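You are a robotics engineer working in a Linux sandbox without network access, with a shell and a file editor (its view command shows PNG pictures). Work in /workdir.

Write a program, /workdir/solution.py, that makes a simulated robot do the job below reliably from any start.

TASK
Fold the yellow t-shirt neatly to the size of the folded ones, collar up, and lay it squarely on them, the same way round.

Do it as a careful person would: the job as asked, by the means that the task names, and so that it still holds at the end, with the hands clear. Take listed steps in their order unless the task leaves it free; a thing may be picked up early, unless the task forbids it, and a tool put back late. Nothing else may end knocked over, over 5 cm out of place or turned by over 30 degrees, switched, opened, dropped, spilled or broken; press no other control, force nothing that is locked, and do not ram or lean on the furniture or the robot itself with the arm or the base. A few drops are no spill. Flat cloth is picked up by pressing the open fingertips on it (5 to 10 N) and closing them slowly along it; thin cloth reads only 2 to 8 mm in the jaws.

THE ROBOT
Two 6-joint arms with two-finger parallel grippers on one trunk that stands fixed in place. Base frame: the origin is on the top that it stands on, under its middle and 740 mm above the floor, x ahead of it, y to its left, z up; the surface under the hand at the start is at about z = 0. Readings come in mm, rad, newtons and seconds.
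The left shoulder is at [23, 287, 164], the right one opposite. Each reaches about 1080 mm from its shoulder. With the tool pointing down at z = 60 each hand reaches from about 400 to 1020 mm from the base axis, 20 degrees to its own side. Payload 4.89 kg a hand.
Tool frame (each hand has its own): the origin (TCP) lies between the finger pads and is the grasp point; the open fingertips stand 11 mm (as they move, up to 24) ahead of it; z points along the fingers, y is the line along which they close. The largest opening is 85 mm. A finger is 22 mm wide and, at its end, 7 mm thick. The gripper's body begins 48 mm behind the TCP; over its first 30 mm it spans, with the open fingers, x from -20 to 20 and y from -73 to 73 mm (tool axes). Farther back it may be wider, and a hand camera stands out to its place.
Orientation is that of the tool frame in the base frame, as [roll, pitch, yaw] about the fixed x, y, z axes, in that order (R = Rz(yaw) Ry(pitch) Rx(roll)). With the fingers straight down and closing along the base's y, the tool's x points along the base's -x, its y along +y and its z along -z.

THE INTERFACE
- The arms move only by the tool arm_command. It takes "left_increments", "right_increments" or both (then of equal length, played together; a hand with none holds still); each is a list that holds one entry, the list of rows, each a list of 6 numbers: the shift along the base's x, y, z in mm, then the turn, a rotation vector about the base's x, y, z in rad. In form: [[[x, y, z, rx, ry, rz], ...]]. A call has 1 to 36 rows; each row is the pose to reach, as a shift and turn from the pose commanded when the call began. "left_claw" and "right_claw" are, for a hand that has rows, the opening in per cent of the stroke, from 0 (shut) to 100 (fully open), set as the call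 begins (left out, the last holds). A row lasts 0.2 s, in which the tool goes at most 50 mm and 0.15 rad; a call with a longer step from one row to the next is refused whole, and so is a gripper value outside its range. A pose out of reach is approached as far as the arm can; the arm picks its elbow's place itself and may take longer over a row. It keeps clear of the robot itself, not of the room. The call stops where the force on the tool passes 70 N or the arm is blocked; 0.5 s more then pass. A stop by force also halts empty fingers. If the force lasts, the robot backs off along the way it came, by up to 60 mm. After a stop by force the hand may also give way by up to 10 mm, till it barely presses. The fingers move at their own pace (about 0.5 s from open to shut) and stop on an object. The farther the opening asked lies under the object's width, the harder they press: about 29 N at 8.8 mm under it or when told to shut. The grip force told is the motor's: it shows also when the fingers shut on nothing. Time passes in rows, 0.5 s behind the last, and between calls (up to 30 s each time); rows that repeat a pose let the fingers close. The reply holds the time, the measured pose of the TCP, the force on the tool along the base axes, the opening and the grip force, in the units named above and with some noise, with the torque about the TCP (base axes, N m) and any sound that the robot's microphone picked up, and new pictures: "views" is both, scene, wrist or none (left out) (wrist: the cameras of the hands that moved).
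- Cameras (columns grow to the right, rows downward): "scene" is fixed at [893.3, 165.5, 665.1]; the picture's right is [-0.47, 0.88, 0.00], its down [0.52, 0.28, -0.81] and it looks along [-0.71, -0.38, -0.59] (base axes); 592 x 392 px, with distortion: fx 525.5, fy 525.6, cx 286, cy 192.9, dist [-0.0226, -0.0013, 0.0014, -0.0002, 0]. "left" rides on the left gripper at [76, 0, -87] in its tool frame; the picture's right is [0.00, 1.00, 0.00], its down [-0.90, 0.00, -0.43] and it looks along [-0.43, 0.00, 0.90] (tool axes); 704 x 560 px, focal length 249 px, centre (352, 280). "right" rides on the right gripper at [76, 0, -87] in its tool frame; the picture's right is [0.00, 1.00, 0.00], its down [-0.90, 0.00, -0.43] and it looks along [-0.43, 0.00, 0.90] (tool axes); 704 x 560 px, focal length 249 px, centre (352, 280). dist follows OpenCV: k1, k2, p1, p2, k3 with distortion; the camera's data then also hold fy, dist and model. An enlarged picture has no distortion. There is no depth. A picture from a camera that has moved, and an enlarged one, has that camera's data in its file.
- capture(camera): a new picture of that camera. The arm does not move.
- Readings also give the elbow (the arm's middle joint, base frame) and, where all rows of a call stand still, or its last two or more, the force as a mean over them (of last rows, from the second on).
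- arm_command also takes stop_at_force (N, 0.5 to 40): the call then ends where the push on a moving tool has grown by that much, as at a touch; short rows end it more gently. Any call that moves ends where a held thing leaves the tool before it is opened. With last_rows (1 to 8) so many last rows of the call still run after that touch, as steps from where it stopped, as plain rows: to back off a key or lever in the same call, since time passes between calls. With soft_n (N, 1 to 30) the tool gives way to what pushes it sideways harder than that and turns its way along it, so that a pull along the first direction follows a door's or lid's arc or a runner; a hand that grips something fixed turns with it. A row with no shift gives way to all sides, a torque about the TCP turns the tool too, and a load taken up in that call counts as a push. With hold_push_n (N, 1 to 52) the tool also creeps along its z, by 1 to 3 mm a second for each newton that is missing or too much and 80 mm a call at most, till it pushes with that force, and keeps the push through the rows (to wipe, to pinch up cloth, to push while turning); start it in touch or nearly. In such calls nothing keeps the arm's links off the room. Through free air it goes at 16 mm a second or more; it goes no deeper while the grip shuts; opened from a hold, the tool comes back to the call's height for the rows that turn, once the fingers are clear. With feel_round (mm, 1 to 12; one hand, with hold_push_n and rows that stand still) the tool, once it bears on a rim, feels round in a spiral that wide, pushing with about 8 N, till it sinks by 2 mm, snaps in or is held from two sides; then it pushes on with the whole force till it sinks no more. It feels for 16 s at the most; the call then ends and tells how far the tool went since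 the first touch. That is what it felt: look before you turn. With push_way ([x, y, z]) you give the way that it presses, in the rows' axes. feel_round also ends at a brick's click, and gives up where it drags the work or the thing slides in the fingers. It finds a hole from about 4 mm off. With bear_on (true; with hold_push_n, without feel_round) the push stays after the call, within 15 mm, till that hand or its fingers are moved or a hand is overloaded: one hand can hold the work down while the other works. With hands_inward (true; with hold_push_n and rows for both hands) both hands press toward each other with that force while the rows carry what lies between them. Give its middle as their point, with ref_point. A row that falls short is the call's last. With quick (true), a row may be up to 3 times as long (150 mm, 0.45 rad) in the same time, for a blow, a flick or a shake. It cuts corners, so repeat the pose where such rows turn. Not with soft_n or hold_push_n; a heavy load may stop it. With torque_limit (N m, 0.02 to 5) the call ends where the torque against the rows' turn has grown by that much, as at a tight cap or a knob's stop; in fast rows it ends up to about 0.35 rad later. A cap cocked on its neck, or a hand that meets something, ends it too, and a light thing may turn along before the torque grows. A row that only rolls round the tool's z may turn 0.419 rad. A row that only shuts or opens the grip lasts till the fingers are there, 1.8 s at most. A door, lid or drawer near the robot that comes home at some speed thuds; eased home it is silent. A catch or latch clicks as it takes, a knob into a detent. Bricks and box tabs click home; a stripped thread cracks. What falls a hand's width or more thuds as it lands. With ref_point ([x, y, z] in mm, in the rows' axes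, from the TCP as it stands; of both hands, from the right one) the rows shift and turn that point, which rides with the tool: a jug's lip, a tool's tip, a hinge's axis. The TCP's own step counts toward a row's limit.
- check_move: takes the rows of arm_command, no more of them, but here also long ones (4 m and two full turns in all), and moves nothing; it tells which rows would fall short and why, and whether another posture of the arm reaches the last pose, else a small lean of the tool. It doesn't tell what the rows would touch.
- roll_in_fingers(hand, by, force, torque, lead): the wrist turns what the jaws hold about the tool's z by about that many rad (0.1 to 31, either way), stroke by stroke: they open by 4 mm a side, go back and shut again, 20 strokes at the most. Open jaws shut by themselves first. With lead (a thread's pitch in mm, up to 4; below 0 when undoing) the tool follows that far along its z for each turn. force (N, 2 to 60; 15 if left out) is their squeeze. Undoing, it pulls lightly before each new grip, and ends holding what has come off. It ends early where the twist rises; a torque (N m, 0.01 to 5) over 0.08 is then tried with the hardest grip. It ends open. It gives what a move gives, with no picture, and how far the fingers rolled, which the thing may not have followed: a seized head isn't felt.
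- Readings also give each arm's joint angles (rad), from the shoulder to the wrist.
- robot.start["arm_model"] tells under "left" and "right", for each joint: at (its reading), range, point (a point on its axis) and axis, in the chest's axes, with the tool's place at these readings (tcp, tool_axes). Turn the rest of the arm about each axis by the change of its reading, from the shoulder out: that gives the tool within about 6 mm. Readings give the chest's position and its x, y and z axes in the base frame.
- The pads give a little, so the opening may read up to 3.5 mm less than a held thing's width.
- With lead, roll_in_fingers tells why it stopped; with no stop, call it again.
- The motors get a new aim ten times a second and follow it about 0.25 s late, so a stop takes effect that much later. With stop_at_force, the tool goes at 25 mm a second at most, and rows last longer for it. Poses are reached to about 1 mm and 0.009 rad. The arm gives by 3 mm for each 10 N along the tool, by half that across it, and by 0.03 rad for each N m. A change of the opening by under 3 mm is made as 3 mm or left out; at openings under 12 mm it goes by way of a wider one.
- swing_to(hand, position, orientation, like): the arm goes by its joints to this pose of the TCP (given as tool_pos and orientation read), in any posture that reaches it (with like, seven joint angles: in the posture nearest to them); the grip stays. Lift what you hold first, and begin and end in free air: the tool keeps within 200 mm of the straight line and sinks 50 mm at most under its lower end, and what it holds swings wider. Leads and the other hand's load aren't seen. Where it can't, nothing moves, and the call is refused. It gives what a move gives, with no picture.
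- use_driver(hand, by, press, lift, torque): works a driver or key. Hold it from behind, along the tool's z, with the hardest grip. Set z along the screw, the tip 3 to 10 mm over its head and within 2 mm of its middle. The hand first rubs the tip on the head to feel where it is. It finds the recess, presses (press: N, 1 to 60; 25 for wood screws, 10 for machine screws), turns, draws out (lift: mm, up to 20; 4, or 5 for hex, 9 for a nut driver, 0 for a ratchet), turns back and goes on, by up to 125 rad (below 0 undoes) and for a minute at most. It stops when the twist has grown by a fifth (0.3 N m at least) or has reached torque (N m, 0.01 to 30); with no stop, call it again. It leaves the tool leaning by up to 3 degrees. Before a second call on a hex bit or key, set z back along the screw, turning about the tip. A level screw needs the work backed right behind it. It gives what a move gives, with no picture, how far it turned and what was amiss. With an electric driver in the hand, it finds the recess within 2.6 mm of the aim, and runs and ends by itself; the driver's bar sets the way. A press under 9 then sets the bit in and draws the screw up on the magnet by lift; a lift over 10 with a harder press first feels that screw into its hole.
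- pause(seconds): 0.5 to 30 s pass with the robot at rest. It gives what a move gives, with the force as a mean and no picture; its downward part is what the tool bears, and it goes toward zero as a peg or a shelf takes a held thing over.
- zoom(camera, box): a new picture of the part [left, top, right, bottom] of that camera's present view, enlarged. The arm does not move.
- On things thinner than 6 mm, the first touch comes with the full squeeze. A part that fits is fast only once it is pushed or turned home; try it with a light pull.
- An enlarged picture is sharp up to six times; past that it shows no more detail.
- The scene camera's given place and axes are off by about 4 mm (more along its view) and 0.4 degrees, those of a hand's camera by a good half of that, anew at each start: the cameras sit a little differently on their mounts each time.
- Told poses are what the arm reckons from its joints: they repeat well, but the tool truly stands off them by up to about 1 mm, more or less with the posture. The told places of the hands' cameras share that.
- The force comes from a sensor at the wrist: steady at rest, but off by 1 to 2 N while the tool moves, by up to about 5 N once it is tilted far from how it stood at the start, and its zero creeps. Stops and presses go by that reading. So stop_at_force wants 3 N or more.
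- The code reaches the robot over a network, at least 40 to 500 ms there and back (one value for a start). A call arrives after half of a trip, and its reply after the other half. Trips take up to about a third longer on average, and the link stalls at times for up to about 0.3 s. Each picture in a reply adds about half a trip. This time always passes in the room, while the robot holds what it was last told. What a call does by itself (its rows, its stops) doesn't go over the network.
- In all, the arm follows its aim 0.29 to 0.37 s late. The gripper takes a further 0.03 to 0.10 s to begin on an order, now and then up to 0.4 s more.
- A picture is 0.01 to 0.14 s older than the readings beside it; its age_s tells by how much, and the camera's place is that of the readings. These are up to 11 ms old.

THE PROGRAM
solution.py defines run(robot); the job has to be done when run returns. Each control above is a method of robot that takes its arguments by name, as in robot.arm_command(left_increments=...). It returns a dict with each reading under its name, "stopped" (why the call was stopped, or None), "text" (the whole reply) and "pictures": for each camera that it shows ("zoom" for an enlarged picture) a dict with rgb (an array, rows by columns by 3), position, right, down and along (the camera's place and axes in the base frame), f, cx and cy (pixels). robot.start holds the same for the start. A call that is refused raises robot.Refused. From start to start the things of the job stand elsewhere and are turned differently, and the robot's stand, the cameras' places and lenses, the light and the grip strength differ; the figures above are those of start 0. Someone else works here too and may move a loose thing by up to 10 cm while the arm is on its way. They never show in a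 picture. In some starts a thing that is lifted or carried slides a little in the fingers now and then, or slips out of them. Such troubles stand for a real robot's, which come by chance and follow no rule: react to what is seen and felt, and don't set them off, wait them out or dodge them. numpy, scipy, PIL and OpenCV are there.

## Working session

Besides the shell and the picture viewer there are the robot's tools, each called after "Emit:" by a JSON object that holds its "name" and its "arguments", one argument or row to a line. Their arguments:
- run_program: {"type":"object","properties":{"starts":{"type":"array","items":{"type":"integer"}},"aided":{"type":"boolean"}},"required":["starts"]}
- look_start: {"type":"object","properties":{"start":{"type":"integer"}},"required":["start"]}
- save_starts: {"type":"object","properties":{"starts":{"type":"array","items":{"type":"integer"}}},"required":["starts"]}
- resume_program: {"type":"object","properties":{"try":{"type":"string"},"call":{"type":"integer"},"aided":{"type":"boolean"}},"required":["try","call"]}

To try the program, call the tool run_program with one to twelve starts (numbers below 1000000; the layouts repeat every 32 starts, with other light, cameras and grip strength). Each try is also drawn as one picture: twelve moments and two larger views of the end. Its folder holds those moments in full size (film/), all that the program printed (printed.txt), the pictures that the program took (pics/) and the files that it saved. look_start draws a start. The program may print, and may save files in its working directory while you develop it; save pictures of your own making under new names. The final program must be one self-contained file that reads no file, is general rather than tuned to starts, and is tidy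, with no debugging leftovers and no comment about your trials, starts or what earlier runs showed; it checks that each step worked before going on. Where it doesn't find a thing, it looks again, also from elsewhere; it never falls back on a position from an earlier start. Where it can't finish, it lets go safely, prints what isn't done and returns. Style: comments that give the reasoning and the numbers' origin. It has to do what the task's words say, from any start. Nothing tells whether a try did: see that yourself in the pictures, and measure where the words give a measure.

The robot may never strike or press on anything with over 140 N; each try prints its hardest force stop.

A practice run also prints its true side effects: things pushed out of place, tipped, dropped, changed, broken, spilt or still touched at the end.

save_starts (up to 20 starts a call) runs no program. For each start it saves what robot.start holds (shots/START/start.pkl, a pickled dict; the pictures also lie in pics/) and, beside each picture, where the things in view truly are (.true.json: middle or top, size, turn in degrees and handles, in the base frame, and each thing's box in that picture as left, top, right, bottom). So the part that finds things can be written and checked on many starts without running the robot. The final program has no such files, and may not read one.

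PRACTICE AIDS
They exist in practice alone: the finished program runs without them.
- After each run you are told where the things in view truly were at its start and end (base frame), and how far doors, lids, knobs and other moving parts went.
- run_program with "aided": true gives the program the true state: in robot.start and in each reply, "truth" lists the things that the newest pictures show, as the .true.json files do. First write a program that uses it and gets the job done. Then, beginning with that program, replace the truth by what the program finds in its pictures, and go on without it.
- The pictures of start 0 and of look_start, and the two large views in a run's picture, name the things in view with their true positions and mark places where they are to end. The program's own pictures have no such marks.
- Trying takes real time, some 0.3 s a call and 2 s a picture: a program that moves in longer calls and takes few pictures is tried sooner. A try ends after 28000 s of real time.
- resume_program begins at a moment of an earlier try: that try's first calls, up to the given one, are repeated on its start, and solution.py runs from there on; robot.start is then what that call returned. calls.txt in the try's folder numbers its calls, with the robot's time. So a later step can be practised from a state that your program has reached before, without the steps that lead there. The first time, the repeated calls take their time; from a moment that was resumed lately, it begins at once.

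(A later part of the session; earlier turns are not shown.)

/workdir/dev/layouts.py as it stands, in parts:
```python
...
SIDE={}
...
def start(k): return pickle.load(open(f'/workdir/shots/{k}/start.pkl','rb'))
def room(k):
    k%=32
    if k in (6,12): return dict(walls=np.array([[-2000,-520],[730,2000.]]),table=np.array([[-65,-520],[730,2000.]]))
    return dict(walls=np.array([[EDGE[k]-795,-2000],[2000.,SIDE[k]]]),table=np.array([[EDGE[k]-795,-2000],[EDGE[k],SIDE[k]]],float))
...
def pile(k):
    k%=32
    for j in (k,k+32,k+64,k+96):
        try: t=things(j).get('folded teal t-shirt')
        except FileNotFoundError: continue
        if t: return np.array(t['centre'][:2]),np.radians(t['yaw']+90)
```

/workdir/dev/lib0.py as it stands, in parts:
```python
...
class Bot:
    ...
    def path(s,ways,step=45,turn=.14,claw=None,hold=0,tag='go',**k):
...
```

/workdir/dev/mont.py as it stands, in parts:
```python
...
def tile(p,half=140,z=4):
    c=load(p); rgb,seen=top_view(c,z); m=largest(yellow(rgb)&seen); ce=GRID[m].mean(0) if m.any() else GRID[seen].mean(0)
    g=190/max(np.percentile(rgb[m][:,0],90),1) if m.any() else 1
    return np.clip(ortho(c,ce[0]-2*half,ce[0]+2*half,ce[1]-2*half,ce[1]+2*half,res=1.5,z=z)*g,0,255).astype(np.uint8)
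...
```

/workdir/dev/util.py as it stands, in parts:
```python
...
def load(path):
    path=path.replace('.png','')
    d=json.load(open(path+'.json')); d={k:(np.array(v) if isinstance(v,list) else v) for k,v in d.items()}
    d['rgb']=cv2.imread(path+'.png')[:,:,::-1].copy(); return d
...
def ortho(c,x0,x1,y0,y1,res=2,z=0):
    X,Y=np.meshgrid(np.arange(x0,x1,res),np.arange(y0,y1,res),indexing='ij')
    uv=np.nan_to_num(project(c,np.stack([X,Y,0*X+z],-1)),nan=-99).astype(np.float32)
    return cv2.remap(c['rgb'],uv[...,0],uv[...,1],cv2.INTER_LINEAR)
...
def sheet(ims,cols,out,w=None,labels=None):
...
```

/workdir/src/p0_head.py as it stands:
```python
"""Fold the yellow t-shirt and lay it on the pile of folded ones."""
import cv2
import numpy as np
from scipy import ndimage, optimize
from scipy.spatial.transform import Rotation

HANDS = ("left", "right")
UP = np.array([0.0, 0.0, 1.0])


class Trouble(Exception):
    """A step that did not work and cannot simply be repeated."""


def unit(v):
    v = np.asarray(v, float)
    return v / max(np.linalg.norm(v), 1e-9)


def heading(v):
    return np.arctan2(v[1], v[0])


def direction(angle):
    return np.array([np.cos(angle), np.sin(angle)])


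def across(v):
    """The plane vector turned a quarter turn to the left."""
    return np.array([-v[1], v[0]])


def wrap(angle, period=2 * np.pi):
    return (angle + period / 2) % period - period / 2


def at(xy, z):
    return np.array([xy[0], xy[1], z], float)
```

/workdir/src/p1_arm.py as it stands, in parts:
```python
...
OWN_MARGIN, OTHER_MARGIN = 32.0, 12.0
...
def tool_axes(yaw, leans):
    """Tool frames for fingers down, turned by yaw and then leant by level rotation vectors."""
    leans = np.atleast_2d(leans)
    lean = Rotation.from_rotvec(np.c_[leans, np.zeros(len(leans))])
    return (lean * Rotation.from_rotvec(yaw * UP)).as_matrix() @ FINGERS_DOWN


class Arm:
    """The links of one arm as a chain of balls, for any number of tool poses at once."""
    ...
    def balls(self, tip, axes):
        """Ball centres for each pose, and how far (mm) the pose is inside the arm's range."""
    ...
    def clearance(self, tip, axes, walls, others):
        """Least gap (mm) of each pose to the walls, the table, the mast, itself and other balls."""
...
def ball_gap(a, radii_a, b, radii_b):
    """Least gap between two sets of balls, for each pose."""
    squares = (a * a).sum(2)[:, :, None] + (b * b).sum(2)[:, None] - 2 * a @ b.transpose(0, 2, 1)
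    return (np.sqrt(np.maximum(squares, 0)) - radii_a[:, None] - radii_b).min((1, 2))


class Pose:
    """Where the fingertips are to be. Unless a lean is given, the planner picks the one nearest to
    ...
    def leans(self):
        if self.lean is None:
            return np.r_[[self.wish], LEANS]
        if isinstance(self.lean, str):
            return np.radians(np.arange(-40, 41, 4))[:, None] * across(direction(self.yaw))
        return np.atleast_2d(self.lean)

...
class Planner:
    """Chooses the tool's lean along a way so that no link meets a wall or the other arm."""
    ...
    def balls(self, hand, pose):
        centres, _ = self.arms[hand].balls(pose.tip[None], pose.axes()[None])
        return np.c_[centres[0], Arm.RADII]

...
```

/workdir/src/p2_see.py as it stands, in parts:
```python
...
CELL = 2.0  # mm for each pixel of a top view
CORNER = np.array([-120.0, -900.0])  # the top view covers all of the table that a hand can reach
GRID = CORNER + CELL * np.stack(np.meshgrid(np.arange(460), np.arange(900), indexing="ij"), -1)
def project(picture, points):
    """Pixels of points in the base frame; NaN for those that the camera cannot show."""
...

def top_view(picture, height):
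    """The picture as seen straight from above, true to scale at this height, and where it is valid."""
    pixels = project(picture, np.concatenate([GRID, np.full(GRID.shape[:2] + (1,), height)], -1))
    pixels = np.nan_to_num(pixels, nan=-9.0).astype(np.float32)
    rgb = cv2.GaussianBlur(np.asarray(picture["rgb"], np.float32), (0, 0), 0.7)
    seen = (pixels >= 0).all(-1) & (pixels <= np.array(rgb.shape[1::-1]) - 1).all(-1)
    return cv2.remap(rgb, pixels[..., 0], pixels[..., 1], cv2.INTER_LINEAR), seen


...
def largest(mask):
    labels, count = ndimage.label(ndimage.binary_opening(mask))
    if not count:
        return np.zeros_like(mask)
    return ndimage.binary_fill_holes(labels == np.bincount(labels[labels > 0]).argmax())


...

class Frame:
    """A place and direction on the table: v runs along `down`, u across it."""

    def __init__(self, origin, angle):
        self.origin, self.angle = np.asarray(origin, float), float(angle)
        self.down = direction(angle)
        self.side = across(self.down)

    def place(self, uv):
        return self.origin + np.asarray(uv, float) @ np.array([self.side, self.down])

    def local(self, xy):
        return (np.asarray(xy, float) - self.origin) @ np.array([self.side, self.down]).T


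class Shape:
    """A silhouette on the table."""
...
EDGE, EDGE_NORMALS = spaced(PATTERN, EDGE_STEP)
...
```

```bash
cd /workdir; cat > dev/feas3.py <<'E'
import sys,time,itertools,functools; sys.path.insert(0,'dev')
from layouts import *
exec(open('src/p0_head.py').read()+open('src/p1_arm.py').read()+open('src/p2_see.py').read())
EXTRA={12:(np.array([229,-243.]),np.radians(-10)),4:(np.array([300,330.]),np.pi)}
def setup(k):
    P=Planner(start(k)); P.walls=room(k)['walls']
    if k not in (6,12): P.walls[0,0]=-220
    @functools.lru_cache(None)
    def opts(h,x,y,z,yaw,level):
        p=Pose([x*20,y*20,z*20+2],np.radians(yaw*15),'level' if level else None); L=p.leans()
        ax=np.concatenate([tool_axes(p.yaw+o,L) for o in (0,np.pi)]); tt=np.tile(p.tip,(len(ax),1)); ln=np.tile(np.linalg.norm(L,axis=1),2)
        g=P.arms[h].clearance(tt,ax,P.walls,None); cost=ln+0.05*np.maximum(20-g,0); i=np.argsort(cost)[:24]
        return cost[i],P.arms[h].balls(tt[i],ax[i])[0].astype(np.float32)
    def o(h,p,z,closing,level): return opts(h,round(p[0]/20),round(p[1]/20),round(z/20),round(np.degrees(closing-np.pi/2)/15)%12,level)
    return P,o
R32=Arm.RADII.astype(np.float32)
def paircost(a,b):
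    best=9
    for i in range(len(a[0])):
        if max(a[0][i],b[0][0])>=best: break
        g=ball_gap(b[1],R32,a[1][i][None],R32)-OTHER_MARGIN
        best=min(best,(np.maximum(a[0][i],b[0])+0.05*np.maximum(20-g,0)).min())
    return best
def op(o,F,A,B,closing,pair):
    best=9
    for ha,hb in (HANDS,HANDS[::-1]):
        d=unit(F.place(A[0][:2])-F.place(B[0][:2]))*(1 if ha=='left' else -1)
        if d[1]<-0.4: continue
        c=0
        for p,q in zip(A,B):
            a,b=o(ha,F.place(p[:2]),p[2],closing,len(p)>3),o(hb,F.place(q[:2]),q[2],closing,len(q)>3)
            c=max(c,paircost(a,b) if pair else max(a[0][0],b[0][0]))
            if c>=best: break
        best=min(best,c)
    return best
m=lambda W:[(-p[0],)+tuple(p[1:]) for p in W]
def score(o,F,pair):
    lay=[(165,440,390),(165,260,210),(165,78,10)]; S=[(229,127,0,1),(-39,127,15)]; Hm=[(140,395,0,1),(50,395,15)]; Y=[(76,28,0,1)]
    return [op(o,F,lay,m(lay),F.angle+np.pi/2,pair),op(o,F,S,Hm,F.angle+np.pi/2,pair),op(o,F,m(S),m(Hm),F.angle+np.pi/2,pair),op(o,F,Y,m(Y),F.angle,pair)]
OUT=np.array([[0,0],[54,0],[142,48],[246,124],[187,203],[153,300],[153,415],[75,415],[0,415]],float); OUT=np.r_[OUT,OUT*[-1,1]]
OUT=np.r_[OUT,(OUT[:-1]+OUT[1:])/2]
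if __name__=='__main__':
  for k in map(int,sys.argv[1:]):
    t=time.time(); P,o=setup(k); R=room(k); pc,pa=pile(k) or EXTRA[k]; PF=Frame(pc,pa); res={}
    for th in range(0,360,15):
        cand=[]
        for x in range(200,520,15):
            for y in range(-400,420,20):
                F=Frame(np.array([x,y])-207*direction(np.radians(th)),np.radians(th)); Q=F.place(OUT)
                if (Q.max(0)>R['table'][1]+[0,-20]).any() or (Q.min(0)<R['table'][0]+20).any(): continue
                if (np.abs(PF.local(Q))-[95,115]).max(1).min()<25: continue
                if min(np.linalg.norm(Q-c,axis=1).min()-r for c,r in(((60,420),85),((60,-420),85),((0,0),65)))<0: continue
                if k in (6,12) and (x%30!=20 or y%40): continue
                cand.append((max(score(o,F,False)),x,y,F))
        cand.sort(key=lambda c:c[0])
        for c,x,y,F in cand[:6]:
            if c>1.3: break
            s=score(o,F,True)
            if max(s)<res.get(th,(1.3,))[0]: res[th]=(max(s),x,y,int(np.argmax(s)))
    print(k,EDGE[k],SIDE.get(k),pc,f'{time.time()-t:.0f}s',' '.join(f'{th}:{r[0]:.2f}({r[1]},{r[2]})#{r[3]}' for th,r in res.items()),flush=True)
E
(OMP_NUM_THREADS=1 python3 dev/feas3.py 26 8 14 17 > tmp/f1.txt &  OMP_NUM_THREADS=1 python3 dev/feas3.py 7 20 25 5 > tmp/f2.txt; wait); cat tmp/f1.txt tmp/f2.txt
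```

```text
26 [164.96954216  64.78543466] 525 [282. 238.] 30s 0:0.39(350,-140)#0 75:1.23(290,-120)#3 90:0.63(305,-140)#3 135:0.87(305,-260)#0 150:0.56(320,-140)#0 180:0.56(350,-200)#0 195:0.70(320,-240)#0 210:0.42(335,-160)#0 225:0.56(260,-120)#0 240:0.88(305,-180)#0 270:1.27(305,-140)#2 285:0.87(320,-280)#0 300:0.56(320,-180)#0 315:0.70(260,-200)#0 345:0.78(305,-160)#2
8 [55.38196027  3.58524022] 525 [287. 251.] 15s 0:1.18(290,-140)#3 75:1.26(275,-140)#3 90:0.77(260,-100)#3 150:0.70(290,-160)#0 165:0.87(260,-140)#1 195:1.04(290,-160)#2 210:0.75(290,-140)#0 225:0.56(275,-100)#0 240:0.42(245,-80)#0 300:1.04(260,-100)#2 315:0.87(230,-180)#0
14 [92.06659715 23.65746611] 625 [307. 479.] 3s 135:0.87(215,120)#0 150:0.88(245,120)#0 165:0.82(245,-160)#0 210:0.87(245,-120)#0 225:0.70(215,-120)#0
17 [110.94300165  32.8597133 ] 575 [281. 324.] 16s 0:1.18(290,-140)#3 75:1.23(275,-100)#3 90:0.35(260,-40)#3 105:0.28(245,-40)#0 150:0.68(290,-60)#1 165:1.06(290,-80)#1 180:0.51(290,-60)#2 195:1.04(290,-160)#2 210:0.74(290,-140)#0 225:0.56(275,-100)#0 240:0.28(245,-60)#0 255:0.14(245,-20)#0 300:1.03(260,-100)#2 315:0.87(230,-180)#0 330:1.15(245,-120)#2 345:1.11(260,-80)#2
7 [49.82171812  0.63445947] 525 [412. 228.] 32s 0:0.39(350,-140)#0 75:1.23(290,-120)#3 90:0.61(305,-120)#3 135:0.87(305,-260)#0 150:0.56(320,-140)#0 180:0.56(350,-200)#0 195:0.70(320,-240)#0 210:0.42(335,-160)#0 225:0.33(320,-120)#0 240:0.91(290,-180)#0 270:1.27(305,-140)#2 285:0.87(320,-280)#0 300:0.56(305,-120)#0 315:0.70(260,-200)#0 345:0.78(305,-160)#2
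20 [129.81940614  42.06196049] 725 [244. 601.] 5s 135:0.70(215,120)#0 150:0.91(245,120)#0 165:0.81(245,-160)#0 195:0.82(245,160)#0 210:0.87(245,-120)#0 225:0.70(215,-120)#0
25 [159.31780431  60.65531853] 575 [336. 285.] 17s 0:1.18(290,-140)#3 75:1.23(275,-100)#3 90:0.72(245,-80)#3 150:0.68(290,-60)#1 165:1.08(290,-80)#1 195:1.04(290,-160)#2 210:0.74(290,-140)#0 225:0.56(275,-100)#0 240:0.28(245,-60)#0 255:0.28(245,-40)#2 300:1.03(260,-100)#2 315:0.87(230,-180)#0 330:1.16(245,-120)#2 345:1.11(260,-80)#2
5 [37.45600868  7.18133044] 775 [285. 553.] 29s 0:0.02(290,0)#0 30:1.16(245,120)#1 45:1.15(245,160)#3 60:1.03(260,100)#1 75:1.23(275,-100)#3 90:0.14(260,-20)#3 105:0.14(245,-40)#0 120:0.28(245,0)#0 135:0.56(275,100)#0 150:0.74(290,140)#0 165:0.49(290,-60)#1 180:0.51(290,-60)#2 195:0.49(290,60)#2 210:0.74(290,-140)#0 225:0.56(275,-100)#0 240:0.28(245,-60)#0 255:0.14(245,-20)#0 270:0.14(260,20)#3 300:1.03(260,-100)#2 315:0.87(230,-180)#0 330:1.16(245,-120)#2 345:1.10(260,-80)#2
```

```bash
cd /workdir; python3 - <<'E'
s=open('src/p2_see.py').read()
s=s.replace('''def top_view(picture, height):
    """The picture as seen straight from above, true to scale at this height, and where it is valid."""
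    pixels = project(picture, np.concatenate([GRID, np.full(GRID.shape[:2] + (1,), height)], -1))
    pixels = np.nan_to_num(pixels, nan=-9.0).astype(np.float32)
    rgb = cv2.GaussianBlur(np.asarray(picture["rgb"], np.float32), (0, 0), 0.7)
''','''def top_view(picture, height, rows=None):
    """The picture's first rows as seen straight from above, true to scale at this height, and
    where that view is valid."""
    pixels = project(picture, np.concatenate([GRID, np.full(GRID.shape[:2] + (1,), height)], -1))
    pixels = np.nan_to_num(pixels, nan=-9.0).astype(np.float32)
    rgb = cv2.GaussianBlur(np.asarray(picture["rgb"], np.float32)[:rows], (0, 0), 0.7)
''')
s=s.replace('''class Frame:''','''def teal(rgb):
    """The folded shirt on top has hardly any red; the robot's blue caps have 0.6 of their green."""
    red, green, blue = np.moveaxis(rgb, -1, 0)
    return (red < 0.45 * green) & (green > 0.65 * blue) & (green > 10)


def printed(rgb):
    """The red and the blue of the print, which is on the shirt's front only."""
    red, green, blue = np.moveaxis(rgb, -1, 0)
    return (red > 1.8 * green + 5) | (blue > 1.3 * red + 5)


def find_rim(views, axis, sign, beyond):
    """Where the table ends along an axis, or None: the nearest straight line farther out than
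    `beyond` along which the pale top turns dark."""
    dark = looked = 0
    for rgb, seen in views:
        light = rgb.sum(-1)
        pale = seen & (rgb.min(-1) > 0.55 * rgb.max(-1))
        inner = ndimage.binary_erosion(pale, iterations=2)
        valid = seen & np.roll(inner, 5 * sign, axis) & np.roll(inner, 9 * sign, axis)
        valid &= ~ndimage.binary_dilation(seen & (rgb.min(-1) < 0.3 * rgb.max(-1)), iterations=2)
        darkest = ndimage.minimum_filter1d(light, 3, axis)
        dark += (valid & (darkest < 0.72 * np.roll(light, 5 * sign, axis))).sum(1 - axis)
        looked += valid.sum(1 - axis)
    places = CORNER[axis] + CELL * np.arange(len(dark))
    found = places[(dark > 0.7 * looked) & (dark * CELL > 80) & (sign * places > beyond)]
    return sign * (sign * found).min() if len(found) else None


class Frame:''')
open('src/p2_see.py','w').write(s)
E
cat > dev/t_rim.py <<'E'
import sys; sys.path.insert(0,'dev')
from layouts import room,pile,start
from util import *
exec(open('src/p0_head.py').read()+open('src/p2_see.py').read())
for k in sorted(int(os.path.basename(d)) for d in glob.glob('shots/*')):
    V=[top_view(start(k)['pictures'][c],0,312) for c in HANDS]
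    f=find_rim(V,0,1,300)
    r=None
    if f:
        X=GRID[...,0]
        r=[]
        for rgb,seen in V:
            a=np.median(rgb[seen&(X>f+20)&(X<f+120)],0); b=np.median(rgb[seen&(X<f-10)&(X>f-60)],0); q=a/b
            r.append(round(float(q[0]/q[1]),2))
        V=[(rgb,seen&(X<f-6)) for rgb,seen in V]
    print(k,room(k)['table'][1],f,find_rim(V,1,1,480),find_rim(V,1,-1,480),r)
E
python3 dev/t_rim.py 2>&1 | grep -v Warn | column -c 200
```

```text
bash: column: command not found
```

```bash
cd /workdir; python3 dev/t_rim.py 2>&1 | grep -v Warn | paste - - 
```

```text
  return _methods._mean(a, axis=axis, dtype=dtype,	  ret = um.true_divide(
0 [560. 525.] 558.0 526.0 None [1.02, 1.02]	1 [510. 575.] 506.0 580.0 None [1.02, 1.03]
2 [560. 625.] 562.0 618.0 None [1.0, 1.0]	3 [510. 675.] 506.0 676.0 None [1.0, 0.98]
4 [510. 575.] 512.0 578.0 None [0.99, 0.98]	5 [510. 775.] 506.0 774.0 None [1.0, 0.98]
6 [ 730. 2000.] 730.0 None -524.0 [0.9, nan]	7 [560. 525.] 558.0 526.0 None [0.95, 0.94]
8 [510. 525.] 504.0 526.0 None [1.02, 1.01]	9 [560. 525.] 560.0 524.0 None [1.03, 1.02]
10 [560. 625.] 556.0 622.0 None [0.92, 0.92]	11 [510. 575.] 506.0 574.0 None [1.02, 0.99]
12 [ 730. 2000.] 734.0 None -518.0 [0.88, nan]	13 [560. 525.] 556.0 528.0 None [0.94, 0.93]
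14 [460. 625.] 456.0 624.0 None [1.13, 0.96]	15 [560. 525.] 558.0 524.0 None [1.02, 1.04]
16 [510. 775.] 506.0 776.0 None [1.04, 1.02]	17 [510. 575.] 506.0 582.0 None [1.04, 1.04]
18 [560. 625.] 554.0 628.0 None [1.06, 1.01]	19 [560. 525.] 558.0 524.0 None [1.02, 1.0]
20 [460. 725.] 458.0 726.0 None [1.01, 1.01]	21 [560. 525.] 558.0 530.0 None [0.99, 1.06]
22 [560. 625.] 556.0 630.0 None [1.02, 1.0]	23 [510. 876.] 506.0 878.0 None [1.01, 0.96]
24 [510. 525.] 510.0 522.0 None [1.05, 1.0]	25 [510. 575.] 506.0 576.0 None [1.06, 1.02]
26 [560. 525.] 558.0 526.0 None [1.0, 0.96]	27 [560. 625.] 556.0 626.0 None [1.04, 1.02]
28 [510. 525.] 508.0 524.0 None [1.04, 1.0]	29 [560. 525.] 556.0 526.0 None [0.99, 0.99]
30 [560. 725.] 556.0 726.0 None [nan, 0.94]	31 [510. 575.] 508.0 572.0 None [1.04, 1.01]
32 [560. 525.] 554.0 528.0 None [1.03, 1.0]	36 [510. 575.] 508.0 578.0 None [0.97, 0.94]
38 [ 730. 2000.] 728.0 None -526.0 [0.89, nan]	41 [560. 525.] 556.0 528.0 None [0.96, 0.98]
43 [510. 575.] 508.0 576.0 None [0.93, 0.98]	44 [ 730. 2000.] 732.0 None -526.0 [nan, 0.88]
46 [460. 625.] 454.0 626.0 None [1.11, 1.03]	52 [460. 725.] 460.0 722.0 None [1.03, 1.03]
70 [ 730. 2000.] 732.0 None -528.0 [0.89, nan]	76 [ 730. 2000.] 720.0 None -518.0 [nan, nan]
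102 [ 730. 2000.] 734.0 None -530.0 [0.89, nan]	108 [ 730. 2000.] 732.0 None -530.0 [nan, nan]
134 [ 730. 2000.] 732.0 None -530.0 [0.9, nan]	140 [ 730. 2000.] None None None None
166 [ 730. 2000.] 732.0 None -524.0 [0.89, 0.88]	172 [ 730. 2000.] 702.0 None -522.0 [nan, nan]
```

```bash
cd /workdir; python3 - <<'E' | paste - - 
import sys; sys.path.insert(0,'dev')
from layouts import *
import glob,os
for k in sorted(int(os.path.basename(d)) for d in glob.glob('shots/*')):
    s=start(k); print(k,room(k)['table'][1][0],np.round(s['pictures']['scene']['position']).astype(int),np.round(s['left_tool_pos']).astype(int),np.round(s['right_tool_pos']).astype(int))
E
```

```text
0 560.0 [893 166 665] [541 148 296] [ 476 -297  345]	1 510.0 [837  -2 868] [511 231 330] [ 593 -259  348]
2 560.0 [821 152 791] [540 326 327] [554 -86 256]	3 510.0 [883 492 659] [511 442 364] [474  30 260]
4 510.0 [1024  -56  651] [599 222 340] [ 546 -241  284]	5 510.0 [1162  563  914] [439 593 293] [474  19 315]
6 730.0 [ 230 -406  916] [581 420 356] [ 546 -130  320]	7 560.0 [ 978 -610 1115] [547 124 265] [ 612 -402  364]
8 510.0 [ 994 -206  608] [532 179 326] [ 527 -321  355]	9 560.0 [947  -8 888] [680 265 268] [ 631 -377  347]
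10 560.0 [884 236 864] [646 400 263] [ 538 -161  338]	11 510.0 [1040  -94  638] [628 336 325] [ 539 -155  287]
12 730.0 [ 240 -358  895] [569 442 331] [556 -76 337]	13 560.0 [ 934 -156  714] [605 139 277] [ 578 -267  307]
14 460.0 [1132  475 1006] [568 449 332] [557 -63 304]	15 560.0 [976  20 785] [527 193 359] [ 638 -358  310]
16 510.0 [703 473 832] [441 543 264] [466  92 321]	17 510.0 [947 166 691] [526 196 335] [ 606 -202  309]
18 560.0 [  66 -545 1174] [675 422 292] [ 536 -164  311]	19 560.0 [787  42 839] [553 223 294] [ 503 -248  346]
20 460.0 [826 597 632] [383 592 333] [384  60 318]	21 560.0 [1155 -282  956] [543 142 262] [ 577 -299  272]
22 560.0 [871  56 800] [554 373 315] [ 542 -146  315]	23 510.0 [852 428 681] [443 537 328] [466  89 275]
24 510.0 [ 894 -302  791] [549 115 332] [ 582 -377  357]	25 510.0 [974 -53 649] [529 323 344] [ 527 -191  312]
26 560.0 [ 888 -398 1073] [550 110 274] [ 511 -230  264]	27 560.0 [997 200 710] [642 392 258] [557 -66 362]
28 510.0 [ 889 -217  875] [544 138 290] [ 643 -412  312]	29 560.0 [1038 -284  626] [542 147 338] [ 649 -321  256]
30 560.0 [856 371 730] [404 561 286] [388 -14 364]	31 510.0 [947 473 637] [587 329 362] [ 626 -259  280]
32 560.0 [1214 -357  866] [597 162 256] [ 581 -270  315]	36 510.0 [ 735 -229  876] [598 239 352] [ 527 -191  274]
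38 730.0 [ 247 -370  881] [591 500 354] [473 -45 361]	41 560.0 [1143 -414 1017] [544 134 346] [ 639 -329  302]
43 510.0 [1040  -75  616] [621 323 270] [ 534 -171  352]	44 730.0 [-334  530  760] [528 440 345] [558 -58 346]
46 460.0 [1035  289 1043] [488 437 270] [474 -22 355]	52 460.0 [909 353 650] [359 519 298] [469  76 260]
70 730.0 [ 454 -407  908] [626 472 316] [ 543 -140  344]	76 730.0 [-654  677  826] [559 414 276] [557 -72 289]
102 730.0 [-412  559  642] [599 425 341] [ 550 -109  298]	108 730.0 [277 822 669] [506 334 363] [ 545 -134  344]
134 730.0 [ 332 1176  865] [618 370 338] [ 551 -103  291]	140 730.0 [   6 -266  908] [570 466 284] [556 -79 274]
166 730.0 [ -52 -395  867] [610 403 342] [ 636 -163  257]	172 730.0 [196 803 634] [478 296 332] [557 -71 258]
```

```bash
cd /workdir; cat > dev/t_pile.py <<'E'
import sys; sys.path.insert(0,'dev')
from layouts import room,pile,start
from util import *
exec(open('src/p0_head.py').read()+open('src/p2_see.py').read())
ims=[];lab=[]
for p in sorted(glob.glob('runs/00[56]_*/pics/*left.png')+glob.glob('shots/*/pics/000_left.png')):
    k=int(p.split('/')[1].split('start')[-1]); c=load(p); rgb,seen=top_view(c,42,312); m=largest(teal(rgb)&seen)
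    if m.sum()*4<30000 or (ndimage.binary_dilation(m,iterations=3)&~seen).any() or not pile(k): continue
    S=Shape(m); (cx,cy),(w,h),a=cv2.minAreaRect(S.outline.astype(np.float32)); a=np.radians(a)+(np.pi/2 if h>w else 0)
    F=Frame((cx,cy),a); L=F.local(S.points); pc,pa=pile(k)
    print(p[:26],'d',np.round([cx,cy]-pc),'ang',round(np.degrees(wrap(a-pa))),'size',round(min(w,h)),round(max(w,h)),'shift',L[:,1].mean().round(1),'cam',np.round(c['position'][:2]-pc))
    g=150/np.percentile(rgb[seen],80)
    ims.append(np.clip(ortho(c,pc[0]-170,pc[0]+170,pc[1]-170,pc[1]+170,1,42)*g,0,255).astype(np.uint8)); lab.append(k)
sheet(ims[:12],6,'tmp/a.png',w=260,labels=lab)
E
python3 dev/t_pile.py
```

```text
runs/006_start13/pics/001_ d [-3. -1.] ang 179 size 175 212 shift 1.7 cam [-28. -32.]
runs/006_start15/pics/001_ d [ 6. -4.] ang -180 size 173 211 shift 2.2 cam [ 45. -91.]
runs/006_start15/pics/011_ d [ 6. -4.] ang -180 size 173 211 shift 1.9 cam [ 45. -91.]
runs/006_start18/pics/001_ d [ 1. -2.] ang -180 size 177 211 shift 1.4 cam [  23. -148.]
runs/006_start19/pics/001_ d [-2. -4.] ang 0 size 175 212 shift -2.6 cam [-27. -77.]
runs/006_start21/pics/001_ d [-1. -2.] ang 180 size 177 210 shift 1.0 cam [  26. -126.]
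runs/006_start25/pics/001_ d [-1. -2.] ang 1 size 173 211 shift -2.3 cam [  9. -24.]
runs/006_start29/pics/001_ d [-1. -3.] ang 180 size 176 212 shift 2.0 cam [37.  8.]
runs/006_start8/pics/001_l d [0. 1.] ang 0 size 173 212 shift -2.3 cam [57. 10.]
shots/30/pics/000_left.png d [-5. -1.] ang -1 size 175 211 shift -1.7 cam [-25.  33.]
```

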